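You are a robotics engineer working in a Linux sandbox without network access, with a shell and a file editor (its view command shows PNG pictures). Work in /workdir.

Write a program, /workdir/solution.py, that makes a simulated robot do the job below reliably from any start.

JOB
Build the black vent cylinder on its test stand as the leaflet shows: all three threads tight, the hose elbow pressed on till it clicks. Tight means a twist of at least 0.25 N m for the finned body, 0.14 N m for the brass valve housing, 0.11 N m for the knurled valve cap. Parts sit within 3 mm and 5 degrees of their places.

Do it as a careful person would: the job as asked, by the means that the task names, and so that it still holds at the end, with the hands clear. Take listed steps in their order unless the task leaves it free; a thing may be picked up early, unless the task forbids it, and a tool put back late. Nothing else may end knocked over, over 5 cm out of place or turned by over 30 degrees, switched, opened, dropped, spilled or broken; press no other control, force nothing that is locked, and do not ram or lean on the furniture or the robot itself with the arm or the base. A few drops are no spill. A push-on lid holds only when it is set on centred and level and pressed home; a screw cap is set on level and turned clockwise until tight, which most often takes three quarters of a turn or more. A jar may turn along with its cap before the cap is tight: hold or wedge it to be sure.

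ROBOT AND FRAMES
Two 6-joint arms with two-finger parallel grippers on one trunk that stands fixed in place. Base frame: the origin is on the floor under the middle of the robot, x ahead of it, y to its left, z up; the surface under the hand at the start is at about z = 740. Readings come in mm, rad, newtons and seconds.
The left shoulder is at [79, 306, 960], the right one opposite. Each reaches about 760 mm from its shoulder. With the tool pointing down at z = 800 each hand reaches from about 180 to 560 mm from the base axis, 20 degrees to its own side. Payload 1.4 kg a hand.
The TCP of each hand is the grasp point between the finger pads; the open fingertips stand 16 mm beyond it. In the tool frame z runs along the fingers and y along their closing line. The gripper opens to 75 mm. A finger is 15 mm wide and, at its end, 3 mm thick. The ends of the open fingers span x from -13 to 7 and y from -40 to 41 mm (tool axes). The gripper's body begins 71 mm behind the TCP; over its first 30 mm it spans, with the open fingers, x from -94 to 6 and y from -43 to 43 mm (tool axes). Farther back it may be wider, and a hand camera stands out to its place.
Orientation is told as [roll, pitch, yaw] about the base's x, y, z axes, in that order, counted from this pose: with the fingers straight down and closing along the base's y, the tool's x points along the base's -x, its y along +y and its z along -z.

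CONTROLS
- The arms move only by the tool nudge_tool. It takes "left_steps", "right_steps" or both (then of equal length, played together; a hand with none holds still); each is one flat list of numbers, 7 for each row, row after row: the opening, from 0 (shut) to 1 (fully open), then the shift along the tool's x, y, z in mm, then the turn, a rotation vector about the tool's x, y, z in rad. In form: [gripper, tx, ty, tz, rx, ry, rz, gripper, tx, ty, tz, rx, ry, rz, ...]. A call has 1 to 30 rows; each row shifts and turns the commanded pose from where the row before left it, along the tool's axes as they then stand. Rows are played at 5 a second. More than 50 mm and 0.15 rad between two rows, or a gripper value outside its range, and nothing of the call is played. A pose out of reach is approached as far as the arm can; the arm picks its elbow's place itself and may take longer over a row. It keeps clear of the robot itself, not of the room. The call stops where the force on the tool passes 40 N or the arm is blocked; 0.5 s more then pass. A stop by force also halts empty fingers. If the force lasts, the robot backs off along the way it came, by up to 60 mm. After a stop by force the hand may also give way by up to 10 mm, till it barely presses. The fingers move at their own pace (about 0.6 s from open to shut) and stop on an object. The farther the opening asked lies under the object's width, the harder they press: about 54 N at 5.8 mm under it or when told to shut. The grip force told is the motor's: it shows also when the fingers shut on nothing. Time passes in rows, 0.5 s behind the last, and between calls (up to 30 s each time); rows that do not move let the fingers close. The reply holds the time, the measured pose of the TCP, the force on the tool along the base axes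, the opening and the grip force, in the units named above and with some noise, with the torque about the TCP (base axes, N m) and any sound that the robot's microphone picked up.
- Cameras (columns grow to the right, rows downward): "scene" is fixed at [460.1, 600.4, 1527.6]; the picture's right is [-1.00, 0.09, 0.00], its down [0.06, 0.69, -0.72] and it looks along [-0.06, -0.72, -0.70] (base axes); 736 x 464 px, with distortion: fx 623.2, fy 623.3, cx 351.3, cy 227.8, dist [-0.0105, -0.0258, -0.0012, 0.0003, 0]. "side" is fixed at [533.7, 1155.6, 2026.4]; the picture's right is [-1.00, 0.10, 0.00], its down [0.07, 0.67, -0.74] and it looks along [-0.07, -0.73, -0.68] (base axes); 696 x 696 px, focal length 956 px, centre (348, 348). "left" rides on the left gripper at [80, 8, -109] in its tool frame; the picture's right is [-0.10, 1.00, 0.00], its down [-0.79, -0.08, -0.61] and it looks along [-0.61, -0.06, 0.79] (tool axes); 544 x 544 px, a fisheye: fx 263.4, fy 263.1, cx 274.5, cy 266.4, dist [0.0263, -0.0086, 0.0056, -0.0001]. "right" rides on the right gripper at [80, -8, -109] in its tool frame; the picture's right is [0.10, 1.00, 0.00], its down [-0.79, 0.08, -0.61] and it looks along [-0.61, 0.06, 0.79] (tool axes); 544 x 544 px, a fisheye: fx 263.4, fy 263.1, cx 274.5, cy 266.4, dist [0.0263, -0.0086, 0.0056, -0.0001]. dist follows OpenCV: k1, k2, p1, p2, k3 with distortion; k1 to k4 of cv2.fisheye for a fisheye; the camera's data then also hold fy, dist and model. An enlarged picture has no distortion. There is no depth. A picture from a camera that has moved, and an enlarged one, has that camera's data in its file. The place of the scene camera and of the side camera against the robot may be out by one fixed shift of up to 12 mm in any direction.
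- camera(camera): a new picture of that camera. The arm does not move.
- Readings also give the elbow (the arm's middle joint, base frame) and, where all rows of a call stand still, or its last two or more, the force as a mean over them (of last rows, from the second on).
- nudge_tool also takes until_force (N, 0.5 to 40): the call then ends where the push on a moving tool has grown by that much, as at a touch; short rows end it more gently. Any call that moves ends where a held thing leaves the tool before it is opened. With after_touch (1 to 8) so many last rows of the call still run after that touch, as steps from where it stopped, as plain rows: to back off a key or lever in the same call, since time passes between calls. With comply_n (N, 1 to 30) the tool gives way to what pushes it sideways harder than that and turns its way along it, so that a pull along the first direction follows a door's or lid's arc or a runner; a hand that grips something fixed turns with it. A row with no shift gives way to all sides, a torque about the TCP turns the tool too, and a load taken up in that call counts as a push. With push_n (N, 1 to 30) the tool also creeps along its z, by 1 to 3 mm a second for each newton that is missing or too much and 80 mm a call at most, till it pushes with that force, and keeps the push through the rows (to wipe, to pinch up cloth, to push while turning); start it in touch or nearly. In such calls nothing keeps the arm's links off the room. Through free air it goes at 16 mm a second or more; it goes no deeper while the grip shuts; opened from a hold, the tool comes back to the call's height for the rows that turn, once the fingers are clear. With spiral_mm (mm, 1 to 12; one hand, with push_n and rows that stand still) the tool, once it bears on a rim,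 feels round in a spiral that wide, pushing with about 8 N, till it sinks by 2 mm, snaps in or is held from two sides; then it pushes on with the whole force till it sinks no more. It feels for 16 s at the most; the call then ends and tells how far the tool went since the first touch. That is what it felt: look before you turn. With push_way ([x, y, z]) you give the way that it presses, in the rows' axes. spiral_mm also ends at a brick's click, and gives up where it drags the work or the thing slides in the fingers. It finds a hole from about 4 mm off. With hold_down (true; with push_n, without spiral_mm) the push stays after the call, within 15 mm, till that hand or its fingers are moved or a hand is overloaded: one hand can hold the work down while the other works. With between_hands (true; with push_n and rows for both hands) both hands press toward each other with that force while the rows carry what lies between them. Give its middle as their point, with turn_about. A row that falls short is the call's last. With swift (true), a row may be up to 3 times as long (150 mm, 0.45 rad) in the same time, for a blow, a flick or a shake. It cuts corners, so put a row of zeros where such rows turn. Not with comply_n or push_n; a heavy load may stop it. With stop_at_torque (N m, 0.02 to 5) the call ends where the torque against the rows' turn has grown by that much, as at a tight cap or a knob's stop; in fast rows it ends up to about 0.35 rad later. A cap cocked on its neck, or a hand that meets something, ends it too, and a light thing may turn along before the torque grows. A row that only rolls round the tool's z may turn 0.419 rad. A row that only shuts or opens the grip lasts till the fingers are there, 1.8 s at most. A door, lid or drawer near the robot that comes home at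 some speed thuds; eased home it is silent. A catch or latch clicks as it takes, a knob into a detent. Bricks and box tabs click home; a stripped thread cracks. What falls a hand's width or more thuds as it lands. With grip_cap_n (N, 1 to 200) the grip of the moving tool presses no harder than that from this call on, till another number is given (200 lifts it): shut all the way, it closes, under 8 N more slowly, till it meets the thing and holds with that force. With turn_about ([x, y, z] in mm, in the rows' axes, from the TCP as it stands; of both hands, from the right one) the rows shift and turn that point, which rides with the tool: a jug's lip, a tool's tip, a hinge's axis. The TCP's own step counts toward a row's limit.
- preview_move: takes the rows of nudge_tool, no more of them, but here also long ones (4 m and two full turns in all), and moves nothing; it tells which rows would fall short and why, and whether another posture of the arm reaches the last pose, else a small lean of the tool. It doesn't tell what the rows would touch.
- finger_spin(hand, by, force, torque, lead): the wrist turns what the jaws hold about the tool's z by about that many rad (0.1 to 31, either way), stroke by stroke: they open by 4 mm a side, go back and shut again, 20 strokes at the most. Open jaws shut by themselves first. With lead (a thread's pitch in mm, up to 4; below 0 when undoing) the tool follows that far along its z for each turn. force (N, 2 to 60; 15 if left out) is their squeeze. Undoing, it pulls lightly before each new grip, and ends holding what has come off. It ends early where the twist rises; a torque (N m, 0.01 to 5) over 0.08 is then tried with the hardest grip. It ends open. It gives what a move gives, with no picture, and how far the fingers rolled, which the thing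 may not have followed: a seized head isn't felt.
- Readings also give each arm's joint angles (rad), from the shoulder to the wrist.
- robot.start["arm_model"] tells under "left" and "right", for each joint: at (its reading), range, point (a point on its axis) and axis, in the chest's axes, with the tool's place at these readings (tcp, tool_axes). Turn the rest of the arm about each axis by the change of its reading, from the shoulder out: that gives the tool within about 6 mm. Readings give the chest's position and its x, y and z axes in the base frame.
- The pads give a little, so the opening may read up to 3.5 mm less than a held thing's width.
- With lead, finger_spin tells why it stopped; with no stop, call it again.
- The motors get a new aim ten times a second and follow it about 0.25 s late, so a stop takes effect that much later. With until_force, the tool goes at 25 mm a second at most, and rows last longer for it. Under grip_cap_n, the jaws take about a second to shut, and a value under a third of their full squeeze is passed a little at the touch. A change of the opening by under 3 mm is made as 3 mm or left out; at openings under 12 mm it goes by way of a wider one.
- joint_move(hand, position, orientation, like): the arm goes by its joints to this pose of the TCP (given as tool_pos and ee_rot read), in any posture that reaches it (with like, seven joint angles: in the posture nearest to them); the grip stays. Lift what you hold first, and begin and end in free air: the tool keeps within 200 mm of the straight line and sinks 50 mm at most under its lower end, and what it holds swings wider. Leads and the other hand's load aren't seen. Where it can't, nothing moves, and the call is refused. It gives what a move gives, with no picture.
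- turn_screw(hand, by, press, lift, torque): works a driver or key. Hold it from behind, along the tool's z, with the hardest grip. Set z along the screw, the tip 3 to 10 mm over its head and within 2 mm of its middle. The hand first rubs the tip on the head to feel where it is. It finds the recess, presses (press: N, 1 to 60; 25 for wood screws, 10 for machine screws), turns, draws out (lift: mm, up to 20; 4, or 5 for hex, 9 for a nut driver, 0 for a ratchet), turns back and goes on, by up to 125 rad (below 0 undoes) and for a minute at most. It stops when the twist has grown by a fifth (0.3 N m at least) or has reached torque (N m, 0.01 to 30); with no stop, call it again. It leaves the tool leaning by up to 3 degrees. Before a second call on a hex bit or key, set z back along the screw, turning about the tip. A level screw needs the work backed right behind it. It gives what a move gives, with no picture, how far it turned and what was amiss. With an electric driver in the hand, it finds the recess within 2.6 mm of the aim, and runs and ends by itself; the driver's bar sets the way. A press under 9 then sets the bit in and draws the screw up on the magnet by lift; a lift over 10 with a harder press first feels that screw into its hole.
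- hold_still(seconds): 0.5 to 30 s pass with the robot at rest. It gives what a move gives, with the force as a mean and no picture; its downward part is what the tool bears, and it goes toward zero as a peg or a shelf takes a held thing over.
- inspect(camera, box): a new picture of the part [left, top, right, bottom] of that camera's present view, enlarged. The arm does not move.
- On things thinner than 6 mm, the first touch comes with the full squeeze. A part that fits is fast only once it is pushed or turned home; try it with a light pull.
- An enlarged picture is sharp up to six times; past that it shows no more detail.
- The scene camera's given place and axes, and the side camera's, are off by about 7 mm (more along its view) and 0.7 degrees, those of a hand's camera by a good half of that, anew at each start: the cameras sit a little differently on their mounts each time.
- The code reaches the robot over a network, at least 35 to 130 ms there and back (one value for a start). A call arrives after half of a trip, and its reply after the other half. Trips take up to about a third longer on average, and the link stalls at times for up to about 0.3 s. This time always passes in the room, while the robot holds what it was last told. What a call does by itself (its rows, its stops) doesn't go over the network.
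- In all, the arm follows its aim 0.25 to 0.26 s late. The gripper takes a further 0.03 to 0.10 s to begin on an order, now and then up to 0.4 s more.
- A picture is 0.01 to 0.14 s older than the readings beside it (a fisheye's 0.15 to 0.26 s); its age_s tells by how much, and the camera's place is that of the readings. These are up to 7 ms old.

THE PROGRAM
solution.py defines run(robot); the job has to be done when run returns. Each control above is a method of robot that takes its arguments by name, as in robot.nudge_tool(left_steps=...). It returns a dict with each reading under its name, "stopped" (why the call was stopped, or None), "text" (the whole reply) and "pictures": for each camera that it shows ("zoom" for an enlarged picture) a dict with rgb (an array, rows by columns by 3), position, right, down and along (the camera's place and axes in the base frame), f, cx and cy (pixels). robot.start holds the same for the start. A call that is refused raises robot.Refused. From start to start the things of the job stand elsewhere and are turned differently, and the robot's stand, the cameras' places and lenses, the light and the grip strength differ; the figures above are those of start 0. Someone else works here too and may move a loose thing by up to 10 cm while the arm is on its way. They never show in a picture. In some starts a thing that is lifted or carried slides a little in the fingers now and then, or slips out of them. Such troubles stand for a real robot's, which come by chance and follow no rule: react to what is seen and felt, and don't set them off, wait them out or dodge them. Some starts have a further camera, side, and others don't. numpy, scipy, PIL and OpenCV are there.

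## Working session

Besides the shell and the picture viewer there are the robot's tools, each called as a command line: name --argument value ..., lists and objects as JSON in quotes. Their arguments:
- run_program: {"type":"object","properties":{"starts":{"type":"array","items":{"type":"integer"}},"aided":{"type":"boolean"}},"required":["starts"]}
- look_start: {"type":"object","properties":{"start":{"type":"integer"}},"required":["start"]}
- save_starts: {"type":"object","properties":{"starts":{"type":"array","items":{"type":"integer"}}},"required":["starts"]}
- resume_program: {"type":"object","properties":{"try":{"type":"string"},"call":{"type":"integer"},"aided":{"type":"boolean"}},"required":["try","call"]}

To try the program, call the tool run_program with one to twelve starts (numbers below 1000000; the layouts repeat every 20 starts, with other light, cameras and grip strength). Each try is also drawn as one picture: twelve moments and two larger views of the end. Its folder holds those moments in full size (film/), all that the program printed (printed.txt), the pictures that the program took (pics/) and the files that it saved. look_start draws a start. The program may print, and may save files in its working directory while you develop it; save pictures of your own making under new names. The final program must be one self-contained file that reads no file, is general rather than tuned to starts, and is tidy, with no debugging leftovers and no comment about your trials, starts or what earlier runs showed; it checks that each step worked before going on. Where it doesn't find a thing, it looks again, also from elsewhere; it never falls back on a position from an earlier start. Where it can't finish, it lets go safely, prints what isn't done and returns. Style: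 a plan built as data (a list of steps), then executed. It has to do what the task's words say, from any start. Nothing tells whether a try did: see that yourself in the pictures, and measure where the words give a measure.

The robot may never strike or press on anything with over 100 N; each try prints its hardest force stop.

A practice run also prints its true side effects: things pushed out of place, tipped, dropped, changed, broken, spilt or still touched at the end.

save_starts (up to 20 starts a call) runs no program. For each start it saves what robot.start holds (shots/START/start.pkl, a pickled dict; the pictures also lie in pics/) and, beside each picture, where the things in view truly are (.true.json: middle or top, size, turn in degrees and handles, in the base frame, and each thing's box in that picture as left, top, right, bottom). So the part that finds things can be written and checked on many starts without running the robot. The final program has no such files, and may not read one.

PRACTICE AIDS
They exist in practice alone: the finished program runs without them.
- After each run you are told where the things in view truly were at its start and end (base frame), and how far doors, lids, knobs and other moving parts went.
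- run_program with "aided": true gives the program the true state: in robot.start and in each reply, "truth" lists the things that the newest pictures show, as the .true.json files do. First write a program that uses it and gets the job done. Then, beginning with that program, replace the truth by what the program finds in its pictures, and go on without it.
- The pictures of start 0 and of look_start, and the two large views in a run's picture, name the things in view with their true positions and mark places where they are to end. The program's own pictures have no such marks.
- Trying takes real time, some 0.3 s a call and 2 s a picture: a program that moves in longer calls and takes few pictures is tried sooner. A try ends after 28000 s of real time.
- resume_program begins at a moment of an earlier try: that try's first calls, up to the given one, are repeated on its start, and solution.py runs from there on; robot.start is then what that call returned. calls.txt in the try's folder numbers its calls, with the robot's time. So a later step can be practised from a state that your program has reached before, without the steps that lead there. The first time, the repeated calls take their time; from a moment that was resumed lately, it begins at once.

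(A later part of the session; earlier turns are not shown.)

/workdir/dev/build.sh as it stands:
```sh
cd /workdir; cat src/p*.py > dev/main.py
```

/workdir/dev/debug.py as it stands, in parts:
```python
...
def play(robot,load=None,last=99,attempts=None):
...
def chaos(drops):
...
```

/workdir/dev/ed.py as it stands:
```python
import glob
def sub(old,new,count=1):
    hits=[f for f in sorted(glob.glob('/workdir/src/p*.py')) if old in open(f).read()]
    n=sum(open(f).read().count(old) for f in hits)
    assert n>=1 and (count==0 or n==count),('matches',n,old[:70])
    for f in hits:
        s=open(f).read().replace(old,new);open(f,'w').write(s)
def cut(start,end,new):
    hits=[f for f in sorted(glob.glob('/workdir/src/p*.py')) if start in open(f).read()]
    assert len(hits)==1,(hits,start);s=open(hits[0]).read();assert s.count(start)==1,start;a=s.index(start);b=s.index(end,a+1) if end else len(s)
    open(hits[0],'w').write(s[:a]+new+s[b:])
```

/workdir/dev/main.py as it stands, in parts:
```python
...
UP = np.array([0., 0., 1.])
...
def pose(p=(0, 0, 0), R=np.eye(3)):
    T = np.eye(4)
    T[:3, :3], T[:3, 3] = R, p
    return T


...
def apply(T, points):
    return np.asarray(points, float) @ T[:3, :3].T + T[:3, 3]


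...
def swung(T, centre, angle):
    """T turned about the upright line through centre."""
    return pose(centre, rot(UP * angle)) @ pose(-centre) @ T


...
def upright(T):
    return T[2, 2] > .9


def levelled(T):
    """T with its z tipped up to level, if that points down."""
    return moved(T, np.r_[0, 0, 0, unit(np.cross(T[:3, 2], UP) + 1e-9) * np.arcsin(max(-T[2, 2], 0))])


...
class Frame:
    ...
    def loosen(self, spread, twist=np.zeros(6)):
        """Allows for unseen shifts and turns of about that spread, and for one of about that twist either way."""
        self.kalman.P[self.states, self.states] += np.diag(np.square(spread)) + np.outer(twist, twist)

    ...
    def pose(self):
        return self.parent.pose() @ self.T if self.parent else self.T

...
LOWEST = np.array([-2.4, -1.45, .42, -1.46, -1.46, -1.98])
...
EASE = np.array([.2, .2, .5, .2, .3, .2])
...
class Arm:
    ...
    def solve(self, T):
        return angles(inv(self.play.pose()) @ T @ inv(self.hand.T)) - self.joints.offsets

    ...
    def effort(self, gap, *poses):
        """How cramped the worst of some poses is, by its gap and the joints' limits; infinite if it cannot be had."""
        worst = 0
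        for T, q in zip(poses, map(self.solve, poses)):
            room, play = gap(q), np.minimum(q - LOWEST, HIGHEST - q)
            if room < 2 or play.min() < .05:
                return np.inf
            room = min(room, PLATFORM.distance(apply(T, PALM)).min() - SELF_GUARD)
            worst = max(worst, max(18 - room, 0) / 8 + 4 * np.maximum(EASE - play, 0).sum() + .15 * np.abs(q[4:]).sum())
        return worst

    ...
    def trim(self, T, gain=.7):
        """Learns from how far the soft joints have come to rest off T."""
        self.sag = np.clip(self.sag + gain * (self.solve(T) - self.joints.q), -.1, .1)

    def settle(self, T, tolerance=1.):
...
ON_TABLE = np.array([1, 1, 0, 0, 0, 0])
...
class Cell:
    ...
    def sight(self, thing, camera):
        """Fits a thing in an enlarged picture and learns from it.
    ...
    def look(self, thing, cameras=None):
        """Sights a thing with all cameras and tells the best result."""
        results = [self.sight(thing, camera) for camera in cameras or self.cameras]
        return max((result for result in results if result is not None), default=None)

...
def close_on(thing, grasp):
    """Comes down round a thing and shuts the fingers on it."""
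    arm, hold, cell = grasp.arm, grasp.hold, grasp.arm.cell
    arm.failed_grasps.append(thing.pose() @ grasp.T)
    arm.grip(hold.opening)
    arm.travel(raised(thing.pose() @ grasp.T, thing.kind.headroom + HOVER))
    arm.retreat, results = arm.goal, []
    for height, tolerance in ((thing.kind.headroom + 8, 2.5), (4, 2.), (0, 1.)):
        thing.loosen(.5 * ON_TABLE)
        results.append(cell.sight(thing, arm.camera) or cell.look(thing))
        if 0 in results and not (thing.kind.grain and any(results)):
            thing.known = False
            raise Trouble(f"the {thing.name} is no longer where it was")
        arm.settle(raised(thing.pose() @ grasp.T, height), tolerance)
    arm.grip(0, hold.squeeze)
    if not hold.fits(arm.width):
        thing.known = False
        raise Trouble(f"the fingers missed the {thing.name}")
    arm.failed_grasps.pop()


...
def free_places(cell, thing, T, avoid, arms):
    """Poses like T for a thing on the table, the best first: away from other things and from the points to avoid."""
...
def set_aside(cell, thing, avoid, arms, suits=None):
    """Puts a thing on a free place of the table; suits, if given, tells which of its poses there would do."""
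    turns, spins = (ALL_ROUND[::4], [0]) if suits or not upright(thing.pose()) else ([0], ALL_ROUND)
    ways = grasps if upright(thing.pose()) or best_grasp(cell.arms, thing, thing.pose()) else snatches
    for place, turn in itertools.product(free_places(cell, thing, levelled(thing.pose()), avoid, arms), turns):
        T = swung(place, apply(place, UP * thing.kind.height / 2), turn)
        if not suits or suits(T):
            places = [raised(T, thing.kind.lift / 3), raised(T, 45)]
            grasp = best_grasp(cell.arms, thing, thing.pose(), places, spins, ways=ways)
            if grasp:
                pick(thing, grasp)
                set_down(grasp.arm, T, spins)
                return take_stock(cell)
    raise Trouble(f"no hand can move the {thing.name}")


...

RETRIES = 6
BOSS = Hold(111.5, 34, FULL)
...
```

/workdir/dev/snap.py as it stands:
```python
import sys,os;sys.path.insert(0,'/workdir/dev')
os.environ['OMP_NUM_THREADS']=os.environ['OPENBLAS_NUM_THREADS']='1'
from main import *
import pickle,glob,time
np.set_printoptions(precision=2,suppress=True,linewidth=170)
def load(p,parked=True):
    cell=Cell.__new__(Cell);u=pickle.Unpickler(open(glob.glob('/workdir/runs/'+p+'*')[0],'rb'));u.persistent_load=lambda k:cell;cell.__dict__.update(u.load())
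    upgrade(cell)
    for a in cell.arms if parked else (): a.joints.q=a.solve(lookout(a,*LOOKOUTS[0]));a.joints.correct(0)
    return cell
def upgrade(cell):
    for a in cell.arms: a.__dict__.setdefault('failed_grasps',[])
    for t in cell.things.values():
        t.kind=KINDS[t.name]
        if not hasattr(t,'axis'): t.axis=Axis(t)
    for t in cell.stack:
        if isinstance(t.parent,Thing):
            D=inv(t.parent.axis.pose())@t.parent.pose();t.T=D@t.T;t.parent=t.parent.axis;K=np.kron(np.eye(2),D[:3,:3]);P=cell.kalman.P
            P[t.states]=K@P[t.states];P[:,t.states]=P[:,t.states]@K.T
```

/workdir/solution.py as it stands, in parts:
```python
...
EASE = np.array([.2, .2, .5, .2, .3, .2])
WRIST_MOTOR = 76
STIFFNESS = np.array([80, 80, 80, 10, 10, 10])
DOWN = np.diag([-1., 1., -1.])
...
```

```bash
cd /workdir; grep -n -A18 "close_on.*sleeve" runs/045_start407/log.txt | cut -c1-150 | head -90
```

```text
147: 162    83 >> close_on ('left', 'sleeve', 'lean 0.20 r 258 w 54')
148- 166   105     see sleeve  left  ok q=0.91 sh=1.00 d2=3 w2=1 [2.1 0.4 0.5 0.1 0.3 0.1] err [ 7.6 -1.   0. ]
149- 168   108     settle left 2 [ 1.5  1.4 -0.1  0.4 -0.1  0.2]
150- 170   109     see sleeve  left  ok q=0.92 sh=1.00 d2=1 w2=0 [ 0.3 -0.3 -0.1  0.1  0.1  0.1] err [ 7.5 -1.   0. ]
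151- 171   111     settle left 1 [-0.   1.4 -1.9  0.4  0.   0.2]
152- 173   112     see sleeve  left  ok q=0.92 sh=1.00 d2=0 w2=0 [ 0.  -0.1  0.   0.1  0.1  0.1] err [ 7.4 -1.   0. ]
153- 178   117     settle left 5 [ 0.6  0.1  0.2  0.  -0.  -0. ]
154- 179   119     grip left 52.8
155- 182   122     see sleeve  scene ok q=0.96 sh=0.32 d2=1 w2=0 [-0.8  1.3  1.1 -0.  -0.1  0. ] err [ 7.6 -0.3 -0.3]
156- 183   122     see sleeve  side  ok q=0.93 sh=0.58 d2=1 w2=0 [ 0.9  0.4  0.1 -0.1  0.1 -0.1] err [ 7.9 -0.5 -0.3]
157- 184   122     see sleeve  left  ok q=0.88 sh=1.00 d2=1 w2=0 [-0.2  0.6 -0.3  0.1  0.1  0.1] err [ 8.  -0.7  0.2]
158- 184   122   < pick [ 6.4 -0.1 48.5] lean 11.4 roll -0.0 w 52.8 meant [ 7.2 -0.  48.4]
159- 184   122 DROP sleeve moving
160- 187   127     grip left 0.0
161- 188   127    lies ([373.0, 289.0, 767.0], [738.0, 795.0])
162- 188   127 TROUBLE in mount dev drop
163- 188   127 >> recover 
164- 190   132 >> site_stand 
165- 192   134     see stand   left  ok q=0.68 sh=1.00 d2=2 w2=1 [ 0.7  1.1 -0.7  0.1  0.2  0.2] err [ 7.6 -2.5 -0. ]
--
200: 220   134 >> close_on ('left', 'sleeve', 'lean 0.97 r 349 w 54')
201- 224   151     see sleeve  left  ok q=0.68 sh=1.00 d2=1 w2=0 [-0.5  0.7 -0.5 -0.1 -0.2  0.1] err [-5.1  3.8 -0.3]
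202- 226   154     settle left 2 [-0.3  0.4  0.3  0.1 -0.4  0.3]
203- 228   155     see sleeve  left  ok q=0.70 sh=1.00 d2=1 w2=0 [ 0.6  0.2 -0.6 -0.  -0.   0. ] err [-5.1  4.1 -0.2]
204- 229   156     settle left 1 [-0.6  0.6 -0.6  0.1 -0.3  0.3]
205- 231   158     see sleeve  left  ok q=0.70 sh=1.00 d2=1 w2=0 [ 0.4  0.  -0.7 -0.2  0.1 -0. ] err [-5.3  4.3 -0.2]
206- 234   161     settle left 3 [-0.1  0.3 -0.2  0.1 -0.1 -0. ]
207- 235   162     grip left 52.8
208- 236   164    OFF left [-9.8 -1.3 -6.8  0.   2.4  0.1] q [0.1 0.1 2.5 0.  0.3 0.4] sag [  6   6  12 -19   1   4] F [ 0.  -0.1 -3. ]
209- 238   165     see sleeve  scene ok q=0.86 sh=0.68 d2=0 w2=0 [-0.2 -0.1  1.4  0.1 -0.2 -0.2] err [-4.8  4.3  0.2]
210- 239   165     see sleeve  side  ok q=0.83 sh=0.49 d2=0 w2=0 [ 0.2 -0.2  0.6  0.   0.3  0.1] err [-4.6  4.3  0.3]
211- 240   165     see sleeve  left  ok q=0.63 sh=1.00 d2=0 w2=0 [-0.   0.2 -0.1 -0.1 -0.   0. ] err [-4.6  4.2  0.4]
212- 240   165   < pick [-33.4  -0.   30.3] lean -55.7 roll -0.1 w 52.8 meant [-33.2  -0.   30. ]
213- 242   174    OFF left [ 2.7  0.6 -3.8 -1.5  0.1  1. ] q [-1.   0.7  1.9  1.  -0.9  1.2] sag [0 0 0 0 0 0] F [ 0.3 -1.  -1.5]
214- 244   175     see stand   scene ok q=0.81 sh=0.74 d2=7 w2=2 [ 0.2 -1.3  2.9 -0.2 -0.3 -0. ] err [ 7.  -2.1 -0. ]
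215- 245   175     see sleeve  scene NO q=0.35 sh=0.89 d2=11 w2=5 [ 6.3  0.2  0.4 -0.1  1.7 -1.6] err [ 1.9 -6.9 14.5]
216- 246   175     see sleeve  side  NO q=0.27 sh=0.70 d2=5 w2=3 [ 1.3 -4.2  1.2  2.  -0.  -0.2] err [ 1.9 -6.9 14.5]
217- 247   175     see sleeve  left  NO q=0.00 sh=0.00 d2=0 w2=0 [0. 0. 0. 0. 0. 0.] err [ 1.9 -6.9 14.5]
218- 248   175     see sleeve  scene ok q=0.65 sh=0.89 d2=15 w2=5 [ 9.6  0.6  0.4 -0.3  4.5 -3.6] err [ 4.9 -3.2 13.9]
--
417: 432   339 >> close_on ('left', 'sleeve', 'lean 0.30 r 331 w 54')
418- 435   350     see sleeve  left  NO q=0.36 sh=1.00 d2=35 w2=11 [-9.2  0.6 -1.2  1.  -0.4  0.3] err [8.7 6.5 0. ]
419- 436   350     see sleeve  scene NO q=0.22 sh=0.81 d2=8 w2=2 [-2.9 -1.2  0.7 -0.1  0.1 -0.2] err [8.7 6.5 0. ]
420- 437   350     see sleeve  side  ok q=0.62 sh=0.97 d2=5 w2=7 [ 0.7 -0.2 -6.1 -0.5  0.1 -0.1] err [8.8 6.6 0. ]
421- 438   350     see sleeve  left  NO q=0.35 sh=1.00 d2=43 w2=12 [-9.1  0.6  0.3  0.4 -0.4  0.4] err [8.8 6.6 0. ]
422- 439   352     settle left 1 [-1.8 -1.4 -0.8 -0.4 -0.2  0.4]
423- 441   353     see sleeve  left  NO q=0.36 sh=1.00 d2=38 w2=12 [-9.5  0.3 -0.7  0.5 -0.5  0.1] err [8.8 6.6 0. ]
424- 442   353     see sleeve  scene NO q=0.21 sh=0.69 d2=13 w2=4 [-3.8 -1.3  0.4 -0.3  0.  -0.1] err [8.8 6.6 0. ]
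425- 443   353     see sleeve  side  ok q=0.63 sh=0.90 d2=5 w2=5 [ 0.5 -0.2 -5.2 -0.5  0.2 -0.1] err [8.8 6.7 0. ]
426- 444   353     see sleeve  left  NO q=0.14 sh=1.00 d2=5 w2=2 [-2.4 -0.3 -2.   0.1  0.1  0.3] err [8.8 6.7 0. ]
427- 446   357     settle left 2 [-1.3  0.5 -0.7  0.1  0.4  0.1]
428- 448   358     see sleeve  left  NO q=0.13 sh=1.00 d2=5 w2=1 [-0.8  1.7  1.4  0.1  0.   0.2] err [18.8 -4.3  2. ]
429- 449   358     see sleeve  scene NO q=0.21 sh=0.32 d2=12 w2=3 [-4.   0.3  0.1 -0.   0.2 -0.2] err [18.8 -4.3  2. ]
430- 450   358     see sleeve  side  NO q=0.16 sh=0.59 d2=6 w2=1 [-1.8  0.7 -0.5  0.4  0.1 -0.1] err [18.8 -4.3  2. ]
431- 451   358     see sleeve  left  NO q=0.12 sh=1.00 d2=6 w2=1 [-0.2  1.9  0.4  0.1 -0.1  0. ] err [18.8 -4.3  2. ]
432: 451   358 TROUBLE in close_on the sleeve is no longer where it was
433- 451   358 TROUBLE in pick the sleeve is no longer where it was
434- 451   358 TROUBLE in mount the sleeve is no longer where it was
435- 451   358 >> recover 
436- 456   368 >> site_stand 
437- 458   370     see stand   left  ok q=0.69 sh=1.00 d2=2 w2=1 [0.1 0.7 0.1 0.1 0.2 0.4] err [ 3.7 -6.7 -0. ]
438- 459   370     see washer  left  ok q=0.87 sh=1.00 d2=0 w2=0 [ 0.  -0.5  0.7  0.1  0.   0. ] err [ 3.2 -6.4  0. ]
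439- 460   370     see body    left  ok q=0.63 sh=1.00 d2=0 w2=0 [-0.   0.1  0.3 -0.1  0.2 -0.1] err [ 3.4 -6.3 -0. ]
440- 461   370     see cap     right ok q=0.65 sh=1.00 d2=0 w2=0 [-0.4 -0.  -0.9  0.1 -0.  -0.1] err [ 2.7 -7.2  0. ]
441- 462   370     see housing left  ok q=0.84 sh=1.00 d2=1 w2=1 [ 0.2  0.5 -0.1 -0.7  0.2 -0.4] err [ 3.1 -6.3 -0.1]
442- 463   370     see elbow   right ok q=0.71 sh=1.00 d2=0 w2=1 [ 0.3 -0.9  0.9  0.  -0.   0.1] err [ 2.1 -7.1  0. ]
443- 464   370     see poppet  left  ok q=0.76 sh=1.00 d2=0 w2=0 [ 0.1 -0.   0.2 -0.1  0.1  0.2] err [ 1.8 -6.4  0. ]
444- 465   370     see spring  right ok q=0.73 sh=1.00 d2=0 w2=1 [-0.3 -0.1 -0.5  0.6 -0.1 -0.2] err [ 1.7 -7.7  0. ]
445- 467   370     see sleeve  scene ok q=0.95 sh=1.00 d2=1 w2=0 [-1.9 -0.8  2.3  2.  -3.8 -3.1] err [-0.9 -6.4 -0.1]
446- 468   370     see sleeve  side  ok q=0.59 sh=1.00 d2=2 w2=1 [ 2.2 -0.6  0.2  0.1  1.1  0.3] err [ 0.9 -7.9  1.4]
447- 469   370     see sleeve  left  ok q=0.63 sh=1.00 d2=42 w2=12 [-0.2 -1.4  1.  -2.3  0.8  3.9] err [ 1.3 -7.3  1. ]
448- 469   370   < suppose sleeve scene [375.2 385.  801.3] [-0.3  0.6 -0.8] 0.87
449- 470   370     see sleeve  scene ok q=0.71 sh=1.00 d2=3 w2=1 [ 2.8  4.2  2.1  3.4  2.9 -0.6] err [240.9 174.9   0.4]
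450- 471   370     see sleeve  side  NO q=0.11 sh=1.00 d2=2 w2=1 [-1.1  1.5  3.5 -0.3  0.1 -0.1] err [240.9 174.9   0.4]
--
471: 484   370 >> close_on ('left', 'sleeve', 'lean 1.59 r 337 w 54')
472- 488   391     see sleeve  left  NO q=0.34 sh=1.00 d2=15 w2=5 [ 1.2 -2.4  1.4  0.1 -0.   2.3] err [ 1.6 -6.9  0.7]
473- 489   391     see sleeve  scene ok q=0.92 sh=1.00 d2=10 w2=2 [-0.1 -1.1  1.3  0.6 -1.4  0.7] err [ 0.9 -6.8  0.9]
474- 490   391     see sleeve  side  ok q=0.60 sh=1.00 d2=9 w2=2 [ 0.5 -0.5  1.2 -0.4  1.2 -0.4] err [ 1.3 -7.   0.9]
475- 491   391     see sleeve  left  NO q=0.39 sh=1.00 d2=21 w2=6 [ 1.  -1.8 -4.2 -0.4 -0.1  1.7] err [ 1.3 -7.   0.9]
476- 492   394     settle left 1 [ 0.7  0.3 -3.2  0.1  0.3  0.1]
477- 494   395     see sleeve  left  NO q=0.00 sh=0.00 d2=0 w2=0 [0. 0. 0. 0. 0. 0.] err [ 1.3 -7.   0.9]
478- 495   395     see sleeve  scene ok q=0.92 sh=1.00 d2=6 w2=2 [ 0.  -0.8  1.4  0.3 -1.1  0.3] err [ 0.9 -6.9  1. ]
479- 496   395     see sleeve  side  ok q=0.60 sh=0.93 d2=5 w2=1 [ 0.5 -0.4  1.1 -0.1  0.9 -0.4] err [ 1.2 -7.1  1. ]
480- 497   395     see sleeve  left  NO q=0.00 sh=0.00 d2=0 w2=0 [0. 0. 0. 0. 0. 0.] err [ 1.2 -7.1  1. ]
481- 500   400     settle left 3 [ 0.  -0.6  0.1  0.1 -0.1  0.1]
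482- 502   401     see sleeve  left  NO q=0.36 sh=1.00 d2=13 w2=5 [-0.1 -1.5 -0.9  0.  -0.9  1.9] err [ 1.2 -7.1  1. ]
483- 503   401     see sleeve  scene ok q=0.91 sh=1.00 d2=5 w2=1 [-0.1 -0.5  0.7  0.1 -1.  -0.1] err [ 0.9 -7.1  1. ]
484- 504   401     see sleeve  side  ok q=0.63 sh=0.88 d2=5 w2=2 [ 0.6 -0.3  0.9  0.1  1.  -0.4] err [ 1.2 -7.2  1.1]
485- 505   401     see sleeve  left  NO q=0.35 sh=1.00 d2=12 w2=5 [ 0.  -1.7 -0.8  0.2 -1.1  1.7] err [ 1.2 -7.2  1.1]
```

```bash
cd /workdir/dev; python - <<'EOF'
from ed import *
sub('''        thing.loosen(.5 * ON_TABLE)
        results.append(cell.sight(thing, arm.camera) or cell.look(thing))
''','''        thing.loosen(.5 * ON_TABLE)
        seen = cell.sight(thing, arm.camera)
        if seen == 0 and not results and not thing.kind.grain:
            thing.loosen(4 * ON_TABLE)
        results.append(seen or cell.look(thing))
''')
sub('''        self.sag = np.clip(self.sag + gain * (self.solve(T) - self.joints.q), -.1, .1)
''','''        q = self.solve(T)
        if q[2] > LOWEST[2]:
            self.sag = np.clip(self.sag + gain * (q - self.joints.q), -.1, .1)
''')
sub('''"""Learns from how far the soft joints have come to rest off T."""''','''"""Learns from how far the soft joints have come to rest off T, unless that stretches the arm out straight."""''')
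sub('''            worst = max(worst, max(18 - room, 0) / 8 + 4 * np.maximum(EASE - play, 0).sum() + .15 * np.abs(q[4:]).sum())
''','''            strain = 4 * np.maximum(EASE - play, 0).sum() + 25 * max(.25 - play[2], 0) + .15 * np.abs(q[4:]).sum()
            worst = max(worst, max(18 - room, 0) / 8 + strain)
''')
sub('''    for place, turn in itertools.product(free_places(cell, thing, levelled(thing.pose()), avoid, arms), turns):
''','''    postures = [levelled(thing.pose())] + [np.eye(4)] * (ways is grasps and not upright(thing.pose()))
    spots = [spot for posture in postures for spot in free_places(cell, thing, posture, avoid, arms)]
    for spot, turn in itertools.product(spots, turns):
''')
sub('''        T = swung(place, apply(place, UP * thing.kind.height / 2), turn)
''','''        T = swung(spot, apply(spot, UP * thing.kind.height / 2), turn)
''')
sub('RETRIES = 6','RETRIES = 8')
EOF
sh build.sh; cd ..; cat > tmp/stub_046.py <<'EOF'
import sys;sys.path.insert(0,'/workdir/dev')
from debug import *
def run(robot):
    s=int(os.getcwd().split('start')[-1]);S['cap']=1300
    big=dict(sleeve='moving',washer='moving',body='moving')
    drops={318:None,403:dict(body='moving'),406:dict(body='moving'),409:dict(body='moving'),412:dict(body='moving'),414:dict(body='travel'),415:dict(body='travel')}.get(s,big)
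    if drops: chaos(drops)
    play(robot,last={318:4}.get(s,3))
EOF
grep -n "def play" -A25 dev/debug.py; grep -n "def chaos" -A28 dev/debug.py; awk 'length>120' src/*.py
```

```text
97:def play(robot,load=None,last=99,attempts=None):
98-    first=0
99-    if load:
100-        import glob
101-        f=S['load']=glob.glob('/workdir/runs/'+load+'*')[0];first,S['n']=map(int,f.split('step')[-1][:-4].split('_'))
102-    def snap(i,f):
103-        def g(cell,**k):
104-            if i not in S.setdefault('snaps',[]): S['snaps'].append(i);snapshot(cell,i)
105-            return f(cell,**k)
106-        return g
107-    main.PLAN[:]=[(t,[(snap(i,f),a) for f,a in m]) for i,(t,m) in enumerate(main.PLAN)][first:last+1]
108-    if attempts: main.ATTEMPTS=attempts
109-    main.run(robot);print('cpu %.0f'%time.process_time())
110-import re
111-@wrapm(Cell,'call')
112-def _(old,self,control,**k):
113-    r=old(self,control,**k)
114-    for l in r['text'].splitlines():
115-        key=re.sub(r'[-0-9., \[\]]+','',l)
116-        if ' row ' in l and 'stopped' not in l: log('   !',l[:200])
117-        elif key not in S.setdefault('lines',set()):
118-            S['lines'].add(key)
119-            if S['n']>12 and ':' not in l[:22]: log('   TEXT',l[:300])
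120-    return r
121-@wrapm(Arm,'follow')
122-def _(old,self,path,*a,**k):
140:def chaos(drops):
141-    def drop(arm,phase):
142-        if arm.held and drops.get(arm.held.name)==phase:
143-            del drops[arm.held.name];log('DROP',arm.held.name,phase,arm.held.place());f=arm.held.hold.squeeze
144-            arm.grip(arm.width+8);arm.grip(0,f);arm.cell.call('camera',camera='scene');t=S['now'].get(arm.held.name);log('   lies',t and (t['centre'],t['foot_top_z']))
145-            raise Trouble('dev drop')
146-    @wrapm(Arm,'travel')
147-    def _(old,self,T):
148-        drop(self,'lift')
149-        if self.held and drops.get(self.held.name)=='travel':
150-            c=self.route(self.solve(T),12)
151-            if c: self.go(list(np.linspace(c[0],(c[0]+c[1])/2,10)))
152-            drop(self,'travel')
153-        if self.held and drops.get(self.held.name)=='moving':
154-            c=self.route(self.solve(T),12)
155-            if c:
156-                del drops[self.held.name];log('DROP',self.held.name,'moving');f=self.held.hold.squeeze
157-                self.go(list(np.linspace(c[0],c[0]+.2*(c[1]-c[0]),4)));self.opening=min(self.width+8,75)
158-                self.follow(list(np.linspace(c[0]+.4*(c[1]-c[0]),c[0]+.6*(c[1]-c[0]),2)));self.grip(0,f)
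159-                self.cell.call('camera',camera='scene');t=S['now'].get(self.held.name);log('   lies',t and (t['centre'],t['foot_top_z']))
160-                raise Trouble('dev drop')
161-        old(self,T);drop(self,'top')
162-    @wrapm(Mating,'sink')
163-    def _(old,self,*a):
164-        drop(self.arm,'lined');return old(self,*a)
165-traced('suppose_seated',Cell,lambda *a:None,lambda r,c,t:(t.name,'%.2f'%r))
166-
167-@wrapm(Cell,'sight')
168-def _(old,self,thing,camera):
```

```bash
cd /workdir/dev; python - <<'EOF'
from ed import *
sub('''            strain = 4 * np.maximum(EASE - play, 0).sum() + 25 * max(.25 - play[2], 0) + .15 * np.abs(q[4:]).sum()
''','''            strain = 4 * np.maximum(EASE - play, 0).sum() + 25 * max(STRETCHED - q[2], 0) + .15 * np.abs(q[4:]).sum()
''')
sub('''WRIST_MOTOR = 76
''','''STRETCHED = .67    # the elbow's angle under which the arm has hardly any reach to spare
WRIST_MOTOR = 76
''')
EOF
sh build.sh; cd ..; awk 'length>120' src/*.py; cp tmp/stub_046.py solution.py
```

```text
(no output)
```

run_program --starts '[318,401,407,403,406,409,412,414]' --aided true

```text
start 318: the program ran to its end; ended at 907 s after 995 calls; force stops 0; side effects: none; picture: runs/046_start318/film.png
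truly, at the start (base frame, mm): vent test stand middle [560.0, 209.0, 770.0], turned -95.0 degrees; vent sleeve middle [389.0, 134.0, 776.0], turned 127.0 degrees; sealing washer middle [540.0, 328.0, 764.0], turned 150.0 degrees; valve poppet middle [463.0, 35.0, 753.0], turned -34.0 degrees; valve spring middle [425.0, -100.0, 751.0], turned -10.0 degrees; finned body middle [331.0, 277.0, 801.0], turned -115.0 degrees; brass valve housing middle [695.0, -38.0, 759.0], turned 30.0 degrees; knurled valve cap middle [485.0, -228.0, 757.0], turned -27.0 degrees; hose elbow middle [646.0, -189.0, 751.0], turned -150.0 degrees; washer rest middle [540.0, 328.0, 753.0], turned -120.0 degrees
truly, at the end (base frame, mm): vent test stand middle [503.0, 151.0, 770.0], turned -94.0 degrees; vent sleeve middle [503.0, 152.0, 796.0], turned 136.0 degrees; sealing washer middle [503.0, 152.0, 820.0], turned 130.0 degrees; valve poppet middle [463.0, 35.0, 753.0], turned -34.0 degrees; valve spring middle [425.0, -100.0, 751.0], turned -10.0 degrees; finned body middle [503.0, 152.0, 883.0], turned -115.0 degrees; brass valve housing middle [503.0, 152.0, 954.0], turned 72.0 degrees; knurled valve cap middle [485.0, -228.0, 757.0], turned -27.0 degrees; hose elbow middle [646.0, -189.0, 751.0], turned -150.0 degrees; valve parts board middle [545.0, -105.0, 753.0], turned -90.0 degrees; washer rest middle [538.0, 328.0, 753.0], turned -120.0 degrees; vent leaflet middle [844.0, 66.0, 873.0], turned -86.0 degrees
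The vent cylinder is built.
cpu 73

start 401: the program ran to its end; ended at 203 s after 472 calls; force stops 0; side effects: none; picture: runs/046_start401/film.png
truly, at the start (base frame, mm): vent test stand middle [503.0, -128.0, 770.0], turned -144.0 degrees; vent sleeve middle [526.0, 24.0, 776.0], turned -47.0 degrees; sealing washer middle [647.0, 86.0, 764.0], turned 119.0 degrees; valve poppet middle [439.0, -325.0, 753.0], turned 8.0 degrees; valve spring middle [466.0, -46.0, 751.0], turned 107.0 degrees; finned body middle [643.0, -156.0, 801.0], turned -165.0 degrees; brass valve housing middle [435.0, 10.0, 759.0], turned 135.0 degrees; knurled valve cap middle [336.0, -131.0, 757.0], turned -111.0 degrees; hose elbow middle [426.0, -377.0, 751.0], turned 1.0 degrees; valve parts board middle [382.0, -247.0, 753.0], turned -135.0 degrees
truly, at the end (base frame, mm): vent test stand middle [503.0, -128.0, 770.0], turned -144.0 degrees; vent sleeve middle [452.0, -25.0, 767.0], turned -66.0 degrees; sealing washer middle [647.0, 86.0, 764.0], turned 119.0 degrees; valve poppet middle [439.0, -325.0, 753.0], turned 8.0 degrees; valve spring middle [379.0, -80.0, 745.0], turned -76.0 degrees; finned body middle [643.0, -156.0, 801.0], turned -165.0 degrees; brass valve housing middle [435.0, 11.0, 759.0], turned 135.0 degrees; knurled valve cap middle [336.0, -131.0, 757.0], turned -111.0 degrees; hose elbow middle [426.0, -377.0, 751.0], turned 1.0 degrees; valve parts board middle [382.0, -247.0, 753.0], turned -135.0 degrees
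bring the stand within reach of both hands and slide the sleeve over its pipe: dev drop
bring the stand within reach of both hands and slide the sleeve over its pipe: no hand can move the housing
bring the stand within reach of both hands and slide the sleeve over its pipe: no hand can move the housing
bring the stand within reach of both hands and slide the sleeve over its pipe: no hand can move the housing
bring the stand within reach of both hands and slide the sleeve over its pipe: no hand can move the housing
bring the stand within reach of both hands and slide the sleeve over its pipe: no hand can move the housing
bring the stand within reach of both hands and slide the sleeve over its pipe: no hand can move the housing
bring the stand within reach of both hands and slide the sleeve over its pipe: no hand can move the housing
bring the stand within reach of both hands and slide the sleeve over its pipe: no hand can move the housing
Not done: bring the stand within reach of both hands and slide the sleeve over its pipe; lay the washer over the stud; screw on the finned body
cpu 77

start 407: the program ran to its end; ended at 782 s after 806 calls; force stops 0; side effects: none; picture: runs/046_start407/film.png
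truly, at the start (base frame, mm): vent test stand middle [344.0, 128.0, 770.0], turned -169.0 degrees; vent sleeve middle [301.0, 334.0, 776.0], turned -4.0 degrees; sealing washer middle [511.0, 436.0, 764.0], turned 178.0 degrees; valve poppet middle [562.0, 93.0, 753.0], turned 1.0 degrees; valve spring middle [528.0, -76.0, 751.0], turned -49.0 degrees; finned body middle [439.0, 256.0, 801.0], turned -79.0 degrees; brass valve housing middle [454.0, 149.0, 759.0], turned 175.0 degrees; knurled valve cap middle [560.0, -163.0, 757.0], turned -164.0 degrees; hose elbow middle [462.0, -227.0, 751.0], turned 165.0 degrees; washer rest middle [511.0, 436.0, 753.0], turned -92.0 degrees; valve parts board middle [445.0, -105.0, 753.0], turned -90.0 degrees
truly, at the end (base frame, mm): vent test stand middle [344.0, 128.0, 770.0], turned -169.0 degrees; vent sleeve middle [344.0, 129.0, 796.0], turned -116.0 degrees; sealing washer middle [344.0, 129.0, 820.0], turned 131.0 degrees; valve poppet middle [562.0, 93.0, 753.0], turned 1.0 degrees; valve spring middle [528.0, -76.0, 751.0], turned -49.0 degrees; finned body middle [344.0, 129.0, 883.0], turned -150.0 degrees; brass valve housing middle [454.0, 149.0, 759.0], turned 175.0 degrees; knurled valve cap middle [560.0, -163.0, 757.0], turned -164.0 degrees; hose elbow middle [462.0, -227.0, 751.0], turned 165.0 degrees; valve parts board middle [445.0, -105.0, 753.0], turned -90.0 degrees; vent leaflet middle [729.0, 143.0, 873.0], turned -84.0 degrees; washer rest middle [510.0, 436.0, 753.0], turned -93.0 degrees
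bring the stand within reach of both hands and slide the sleeve over its pipe: dev drop
lay the washer over the stud: dev drop
screw on the finned body: dev drop
screw on the finned body: the left arm has no free way
The vent cylinder is built.
cpu 81

start 403: the program ran to its end; ended at 623 s after 762 calls; force stops 0; side effects: vent fins is still touched; picture: runs/046_start403/film.png
truly, at the start (base frame, mm): vent test stand middle [665.0, -109.0, 770.0], turned 71.0 degrees; vent sleeve middle [355.0, -213.0, 776.0], turned -13.0 degrees; sealing washer middle [463.0, 69.0, 764.0], turned -170.0 degrees; valve poppet middle [506.0, -532.0, 753.0], turned 172.0 degrees; valve spring middle [462.0, -237.0, 751.0], turned 73.0 degrees; finned body middle [624.0, 26.0, 801.0], turned -11.0 degrees; brass valve housing middle [475.0, -132.0, 759.0], turned -149.0 degrees; knurled valve cap middle [572.0, -240.0, 757.0], turned 12.0 degrees; hose elbow middle [665.0, -233.0, 751.0], turned -168.0 degrees; washer rest middle [463.0, 69.0, 753.0], turned -80.0 degrees; valve parts board middle [545.0, -405.0, 753.0], turned -90.0 degrees; black coax plug middle [519.0, 297.0, 747.0], turned -90.0 degrees
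truly, at the end (base frame, mm): vent test stand middle [437.0, -111.0, 770.0], turned 73.0 degrees; vent sleeve middle [437.0, -111.0, 796.0], turned 2.0 degrees; sealing washer middle [436.0, -111.0, 820.0], turned 175.0 degrees; valve poppet middle [506.0, -532.0, 753.0], turned 172.0 degrees; valve spring middle [462.0, -237.0, 751.0], turned 73.0 degrees; finned body middle [343.0, 329.0, 1022.0], turned 88.0 degrees; brass valve housing middle [380.0, -335.0, 759.0], turned 166.0 degrees; knurled valve cap middle [572.0, -240.0, 757.0], turned 12.0 degrees; hose elbow middle [665.0, -233.0, 751.0], turned -168.0 degrees; black coax plug middle [519.0, 353.0, 747.0], turned -90.0 degrees; black coax plug middle [519.0, 297.0, 747.0], turned -90.0 degrees; white coax plug middle [519.0, 387.0, 747.0], turned -90.0 degrees; white coax plug middle [519.0, 443.0, 747.0], turned -90.0 degrees; valve parts board middle [545.0, -405.0, 753.0], turned -90.0 degrees; washer rest middle [403.0, 54.0, 753.0], turned -55.0 degrees; test load middle [610.0, 530.0, 791.0], turned -90.0 degrees
screw on the finned body: dev drop
screw on the finned body: the body is no longer where it was
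screw on the finned body: no hand can bring the body to the stand
screw on the finned body: the left arm has no free way
screw on the finned body: there is no place for the body
screw on the finned body: there is no place for the body
screw on the finned body: there is no place for the body
screw on the finned body: there is no place for the body
screw on the finned body: there is no place for the body
let go: there is no place for the body
Not done: screw on the finned body
cpu 167

start 406: the program ran to its end; ended at 608 s after 675 calls; force stops 0; side effects: none; picture: runs/046_start406/film.png
truly, at the start (base frame, mm): vent test stand middle [537.0, 75.0, 770.0], turned -76.0 degrees; vent sleeve middle [378.0, 184.0, 776.0], turned 22.0 degrees; sealing washer middle [481.0, 463.0, 764.0], turned 158.0 degrees; valve poppet middle [535.0, 190.0, 753.0], turned -160.0 degrees; valve spring middle [449.0, -225.0, 751.0], turned 116.0 degrees; finned body middle [536.0, 253.0, 801.0], turned -109.0 degrees; brass valve housing middle [624.0, -92.0, 759.0], turned 47.0 degrees; knurled valve cap middle [461.0, 223.0, 757.0], turned 123.0 degrees; hose elbow middle [421.0, 16.0, 751.0], turned -114.0 degrees; valve parts board middle [445.0, -105.0, 753.0], turned -90.0 degrees; washer rest middle [481.0, 463.0, 753.0], turned -112.0 degrees; vent leaflet middle [723.0, 220.0, 873.0], turned -92.0 degrees
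truly, at the end (base frame, mm): vent test stand middle [487.0, 95.0, 770.0], turned -76.0 degrees; vent sleeve middle [487.0, 95.0, 796.0], turned 5.0 degrees; sealing washer middle [487.0, 96.0, 820.0], turned 110.0 degrees; valve poppet middle [535.0, 190.0, 753.0], turned -160.0 degrees; valve spring middle [449.0, -225.0, 751.0], turned 116.0 degrees; finned body middle [487.0, 95.0, 883.0], turned -113.0 degrees; brass valve housing middle [624.0, -92.0, 759.0], turned 47.0 degrees; knurled valve cap middle [461.0, 223.0, 757.0], turned 123.0 degrees; hose elbow middle [421.0, 16.0, 751.0], turned -114.0 degrees; valve parts board middle [445.0, -105.0, 753.0], turned -90.0 degrees; vent leaflet middle [723.0, 220.0, 873.0], turned -92.0 degrees; washer rest middle [481.0, 463.0, 753.0], turned -112.0 degrees
screw on the finned body: dev drop
The vent cylinder is built.
cpu 62

start 409: the program crashed; ended at 1112 s after 1300 calls; force stops 0; side effects: none; picture: runs/046_start409/film.png
truly, at the start (base frame, mm): vent test stand middle [481.0, 13.0, 770.0], turned -74.0 degrees; vent sleeve middle [261.0, 164.0, 776.0], turned -89.0 degrees; sealing washer middle [455.0, 336.0, 764.0], turned 156.0 degrees; valve poppet middle [570.0, 44.0, 753.0], turned -118.0 degrees; valve spring middle [351.0, 56.0, 751.0], turned 11.0 degrees; finned body middle [552.0, 349.0, 801.0], turned -131.0 degrees; brass valve housing middle [477.0, 147.0, 759.0], turned 113.0 degrees; knurled valve cap middle [343.0, -256.0, 757.0], turned -64.0 degrees; hose elbow middle [539.0, -285.0, 751.0], turned -108.0 degrees; valve parts board middle [445.0, -205.0, 753.0], turned -90.0 degrees; washer rest middle [455.0, 336.0, 753.0], turned -114.0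 degrees; black coax plug middle [419.0, 497.0, 747.0], turned -90.0 degrees
truly, at the end (base frame, mm): 
^^^^^^^^^^^^^^^^^^^^^^^^^^^^^^^^^
  File "/workdir/dev/debug.py", line 12, in <lambda>
    old=getattr(cls,name);setattr(cls,name,lambda *a,**k:f(old,*a,**k))
                                                         ~^^^^^^^^^^^^
  File "/workdir/dev/debug.py", line 47, in _
    t0=time.process_time();old(self,thing,*a,**k);ok=thing.known;t=S['truth'].get(thing.name)
                           ~~~^^^^^^^^^^^^^^^^^^^
  File "/workdir/dev/main.py", line 1214, in find
    clearness, enough = guess(), .95 if upright(thing.pose()) else 1.1
                        ~~~~~^^
  File "/workdir/dev/debug.py", line 57, in f
    try: r=old(*a,**k)
           ~~~^^^^^^^^
  File "/workdir/dev/main.py", line 1178, in suppose
    results += [self.sight(thing, other) for other in self.cameras if results[0] and other is not camera]
                ~~~~~~~~~~^^^^^^^^^^^^^^
  File "/workdir/dev/debug.py", line 12, in <lambda>
    old=getattr(cls,name);setattr(cls,name,lambda *a,**k:f(old,*a,**k))
                                                         ~^^^^^^^^^^^^
  File "/workdir/dev/debug.py", line 169, in _
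    r=old(self,thing,camera)
  File "/workdir/dev/debug.py", line 12, in <lambda>
    old=getattr(cls,name);setattr(cls,name,lambda *a,**k:f(old,*a,**k))
                                                         ~^^^^^^^^^^^^
  File "/workdir/dev/debug.py", line 29, in _
    S['last']=None;M0c=camera.T;self.rest();M0,H=self.bearing_on(thing,camera);C=H@self.kalman.P@H.T;ok=old(self,thing,camera)
                                                                                                        ~~~^^^^^^^^^^^^^^^^^^^
  File "/workdir/dev/main.py", line 1108, in sight
    view = self.zoom(camera, pixels, 3 * np.sqrt(np.diag(shift @ spread[:3, :3] @ shift.T)) + 12)
  File "/workdir/dev/main.py", line 1087, in zoom
    return View(self.call("inspect", camera=camera.name, box=box.ravel().tolist())["pictures"]["zoom"], camera)
                ~~~~~~~~~^^^^^^^^^^^^^^^^^^^^^^^^^^^^^^^^^^^^^^^^^^^^^^^^^^^^^^^^^
  File "/workdir/dev/debug.py", line 12, in <lambda>
    old=getattr(cls,name);setattr(cls,name,lambda *a,**k:f(old,*a,**k))
                                                         ~^^^^^^^^^^^^
  File "/workdir/dev/debug.py", line 138, in _
    if S['own']>S.get('cap',2400) or os.path.exists('/workdir/tmp/STOP'): raise RuntimeError('dev cap')
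                                                                          ^^^^^^^^^^^^^^^^^^^^^^^^^^^^^
RuntimeError: dev cap

start 412: the program ran to its end; ended at 644 s after 683 calls; force stops 0; side effects: none; picture: runs/046_start412/film.png
truly, at the start (base frame, mm): vent test stand middle [557.0, 191.0, 770.0], turned -121.0 degrees; vent sleeve middle [407.0, 338.0, 776.0], turned -32.0 degrees; sealing washer middle [418.0, 463.0, 764.0], turned -166.0 degrees; valve poppet middle [381.0, 127.0, 753.0], turned -100.0 degrees; valve spring middle [413.0, 69.0, 751.0], turned 89.0 degrees; finned body middle [580.0, 437.0, 801.0], turned -49.0 degrees; brass valve housing middle [618.0, 11.0, 759.0], turned -54.0 degrees; knurled valve cap middle [411.0, 218.0, 757.0], turned 88.0 degrees; hose elbow middle [549.0, -176.0, 751.0], turned 15.0 degrees; washer rest middle [418.0, 463.0, 753.0], turned -76.0 degrees; valve parts board middle [495.0, -55.0, 753.0], turned -90.0 degrees; black coax plug middle [469.0, 647.0, 747.0], turned -90.0 degrees
truly, at the end (base frame, mm): vent test stand middle [487.0, 149.0, 770.0], turned -118.0 degrees; vent sleeve middle [488.0, 149.0, 796.0], turned -52.0 degrees; sealing washer middle [487.0, 149.0, 820.0], turned 146.0 degrees; valve poppet middle [381.0, 127.0, 753.0], turned -100.0 degrees; valve spring middle [413.0, 69.0, 751.0], turned 89.0 degrees; finned body middle [488.0, 149.0, 883.0], turned 125.0 degrees; brass valve housing middle [618.0, 11.0, 759.0], turned -54.0 degrees; knurled valve cap middle [411.0, 218.0, 757.0], turned 88.0 degrees; hose elbow middle [549.0, -176.0, 751.0], turned 15.0 degrees; valve parts board middle [495.0, -55.0, 753.0], turned -90.0 degrees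; vent leaflet middle [817.0, 98.0, 873.0], turned -81.0 degrees; washer rest middle [417.0, 463.0, 753.0], turned -76.0 degrees
screw on the finned body: dev drop
The vent cylinder is built.
cpu 66

start 414: the program ran to its end; ended at 719 s after 809 calls; force stops 0; side effects: none; picture: runs/046_start414/film.png
truly, at the start (base frame, mm): vent test stand middle [442.0, 287.0, 770.0], turned 177.0 degrees; vent sleeve middle [253.0, 402.0, 776.0], turned 92.0 degrees; sealing washer middle [444.0, 505.0, 764.0], turned 145.0 degrees; valve poppet middle [325.0, 102.0, 753.0], turned -110.0 degrees; valve spring middle [365.0, 212.0, 751.0], turned 152.0 degrees; finned body middle [518.0, 409.0, 801.0], turned 156.0 degrees; brass valve housing middle [594.0, -90.0, 759.0], turned -50.0 degrees; knurled valve cap middle [544.0, 207.0, 757.0], turned 23.0 degrees; hose elbow middle [419.0, -126.0, 751.0], turned 53.0 degrees; valve parts board middle [445.0, -5.0, 753.0], turned -90.0 degrees; washer rest middle [444.0, 505.0, 753.0], turned -125.0 degrees
truly, at the end (base frame, mm): vent test stand middle [376.0, 181.0, 770.0], turned 179.0 degrees; vent sleeve middle [376.0, 181.0, 796.0], turned 14.0 degrees; sealing washer middle [376.0, 181.0, 820.0], turned 97.0 degrees; valve poppet middle [325.0, 102.0, 753.0], turned -110.0 degrees; valve spring middle [339.0, 481.0, 751.0], turned 166.0 degrees; finned body middle [376.0, 181.0, 883.0], turned -86.0 degrees; brass valve housing middle [594.0, -90.0, 759.0], turned -50.0 degrees; knurled valve cap middle [544.0, 207.0, 757.0], turned 23.0 degrees; hose elbow middle [419.0, -126.0, 751.0], turned 53.0 degrees; valve parts board middle [445.0, -5.0, 753.0], turned -90.0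 degrees; washer rest middle [443.0, 504.0, 753.0], turned -125.0 degrees; vent leaflet middle [726.0, 391.0, 873.0], turned -77.0 degrees
screw on the finned body: dev drop
screw on the finned body: the left arm has no free way
The vent cylinder is built.
cpu 91
```

```bash
cd /workdir; cp tmp/solution_044.py solution.py; for s in 401 403 409; do echo == $s; grep -E ">>|TROUBLE|DROP|lies|FIND" runs/046_start$s/log.txt | grep -v "TROUBLE in \(mount\|pick\)" | awk 'f||/DROP/{f=1;print}' | sed -E 's/ +/ /g' | cut -c1-150 | head -60; done
```

```text
== 401
 261 122 DROP sleeve moving
 265 127 lies ([452.0, -25.0, 767.0], [729.0, 804.0])
 265 127 >> recover 
 267 133 >> site_stand 
 305 134 FIND sleeve True [480.5 -10.7 766.9] [-0.9 -0.4 -0. ] err [-4.5 -0.1 0.4] cpu 12.6
 329 134 FIND spring True [385.7 -77.2 745.2] [-1. -0.3 -0. ] err [-4.4 -0.2 -0. ] cpu 9.3
 329 134 >> mount sleeve cpu 57
 338 134 >> set_aside housing
 338 134 TROUBLE in set_aside no hand can move the housing
 338 134 >> recover 
 339 164 >> site_stand 
 348 164 >> mount sleeve cpu 59
 357 164 >> set_aside housing
 357 164 TROUBLE in set_aside no hand can move the housing
 357 164 >> recover 
 358 170 >> site_stand 
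 367 170 >> mount sleeve cpu 62
 376 170 >> set_aside housing
 376 170 TROUBLE in set_aside no hand can move the housing
 376 170 >> recover 
 377 176 >> site_stand 
 386 176 >> mount sleeve cpu 65
 395 176 >> set_aside housing
 395 176 TROUBLE in set_aside no hand can move the housing
 395 176 >> recover 
 396 181 >> site_stand 
 405 181 >> mount sleeve cpu 67
 414 181 >> set_aside housing
 414 181 TROUBLE in set_aside no hand can move the housing
 414 181 >> recover 
 415 187 >> site_stand 
 424 187 >> mount sleeve cpu 70
 433 187 >> set_aside housing
 433 187 TROUBLE in set_aside no hand can move the housing
 433 187 >> recover 
 434 192 >> site_stand 
 443 192 >> mount sleeve cpu 73
 452 192 >> set_aside housing
 452 192 TROUBLE in set_aside no hand can move the housing
 452 192 >> recover 
 453 198 >> site_stand 
 462 198 >> mount sleeve cpu 75
 471 198 >> set_aside housing
 471 198 TROUBLE in set_aside no hand can move the housing
 471 198 >> recover 
== 403
 476 372 DROP body moving
 480 377 lies ([644.0, 219.0, 769.0], [734.0, 804.0])
 480 377 >> recover 
 482 384 >> mount body cpu 61
 556 385 FIND body False [295.9 322.8 957.8] [0.3 0. 1. ] err ? cpu 38.5
 569 437 FIND body True [722.1 206.9 771.9] [-0.7 0.7 -0. ] err [ 5.8 -3.6 -0.1] cpu 8.4
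 569 437 >> set_aside body
 569 437 >> close_on ('left', 'body', 'lean 0.68 r 668 w 58')
 575 456 TROUBLE in close_on the body is no longer where it was
 575 456 TROUBLE in set_aside the body is no longer where it was
 575 456 >> recover 
 580 468 >> mount body cpu 112
 671 469 FIND body True [725.1 207.9 767.8] [-0.8 0.6 -0. ] err [ 6.3 -5.4 -1.4] cpu 41.1
 671 469 >> set_aside body
 671 469 >> close_on ('left', 'body', 'lean 0.87 r 670 w 58')
 692 543 >> set_down 
 722 569 >> recover 
 723 573 >> mount body cpu 159
 730 573 >> set_aside body
 730 573 >> close_on ('left', 'body', 'lean 0.64 r 634 w 58')
 755 605 >> set_down 
 755 605 TROUBLE in set_down the left arm has no free way
 755 605 TROUBLE in set_aside the left arm has no free way
 755 605 >> recover 
 757 612 >> put_back 
 757 612 TROUBLE in put_back there is no place for the body
 757 612 TROUBLE in recover there is no place for the body
 757 612 >> recover 
 758 615 >> put_back 
 758 615 TROUBLE in put_back there is no place for the body
 758 615 TROUBLE in recover there is no place for the body
 758 615 >> recover 
 759 617 >> put_back 
 759 617 TROUBLE in put_back there is no place for the body
 759 617 TROUBLE in recover there is no place for the body
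 759 617 >> recover 
 760 619 >> put_back 
 760 619 TROUBLE in put_back there is no place for the body
 760 619 TROUBLE in recover there is no place for the body
 760 619 >> recover 
 761 621 >> put_back 
 761 621 TROUBLE in put_back there is no place for the body
 761 621 TROUBLE in recover there is no place for the body
 761 621 >> recover 
 762 623 >> put_back 
 762 623 TROUBLE in put_back there is no place for the body
 762 623 TROUBLE in recover there is no place for the body
== 409
 452 377 DROP body moving
 456 382 lies ([444.0, 247.0, 769.0], [728.0, 810.0])
 456 382 >> recover 
 458 388 >> mount body cpu 80
 531 390 FIND body False [323.3 326.5 956. ] [-0.2 -0. 1. ] err ? cpu 38.8
 564 444 FIND body False [236.5 459.1 951.6] [-0.1 -0.1 1. ] err ? cpu 22.0
 579 478 FIND body True [ 279.7 -571.4 771.7] [-1. 0. -0.] err [-225.8 -818.1 2.6] cpu 11.7
 579 478 >> close_on ('right', 'body', 'lean 1.17 r 348 w 58')
 601 518 TROUBLE in close_on the fingers missed the body
 601 518 >> recover 
 608 536 >> mount body cpu 159
 670 537 FIND body False [ 281.1 -570.5 772.1] [-1. 0. -0.] err ? cpu 33.4
 693 585 FIND body True [394.4 242.8 769.3] [1. 0.1 0. ] err [11.5 2.7 0.8] cpu 15.2
 693 585 >> close_on ('left', 'body', 'lean 1.56 r 350 w 58')
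 929 784 >> recover 
 934 796 >> put_back 
 934 796 >> set_down 
 953 814 >> mount body cpu 233
 962 819 >> close_on ('left', 'body', 'lean 1.37 r 272 w 58')
1193 1000 >> recover 
1198 1012 >> put_back 
1198 1012 >> set_down 
1222 1039 >> mount body cpu 259
1281 1045 FIND body False [360.6 218.8 740. ] [0. 0. 1.] err ? cpu 35.0
```

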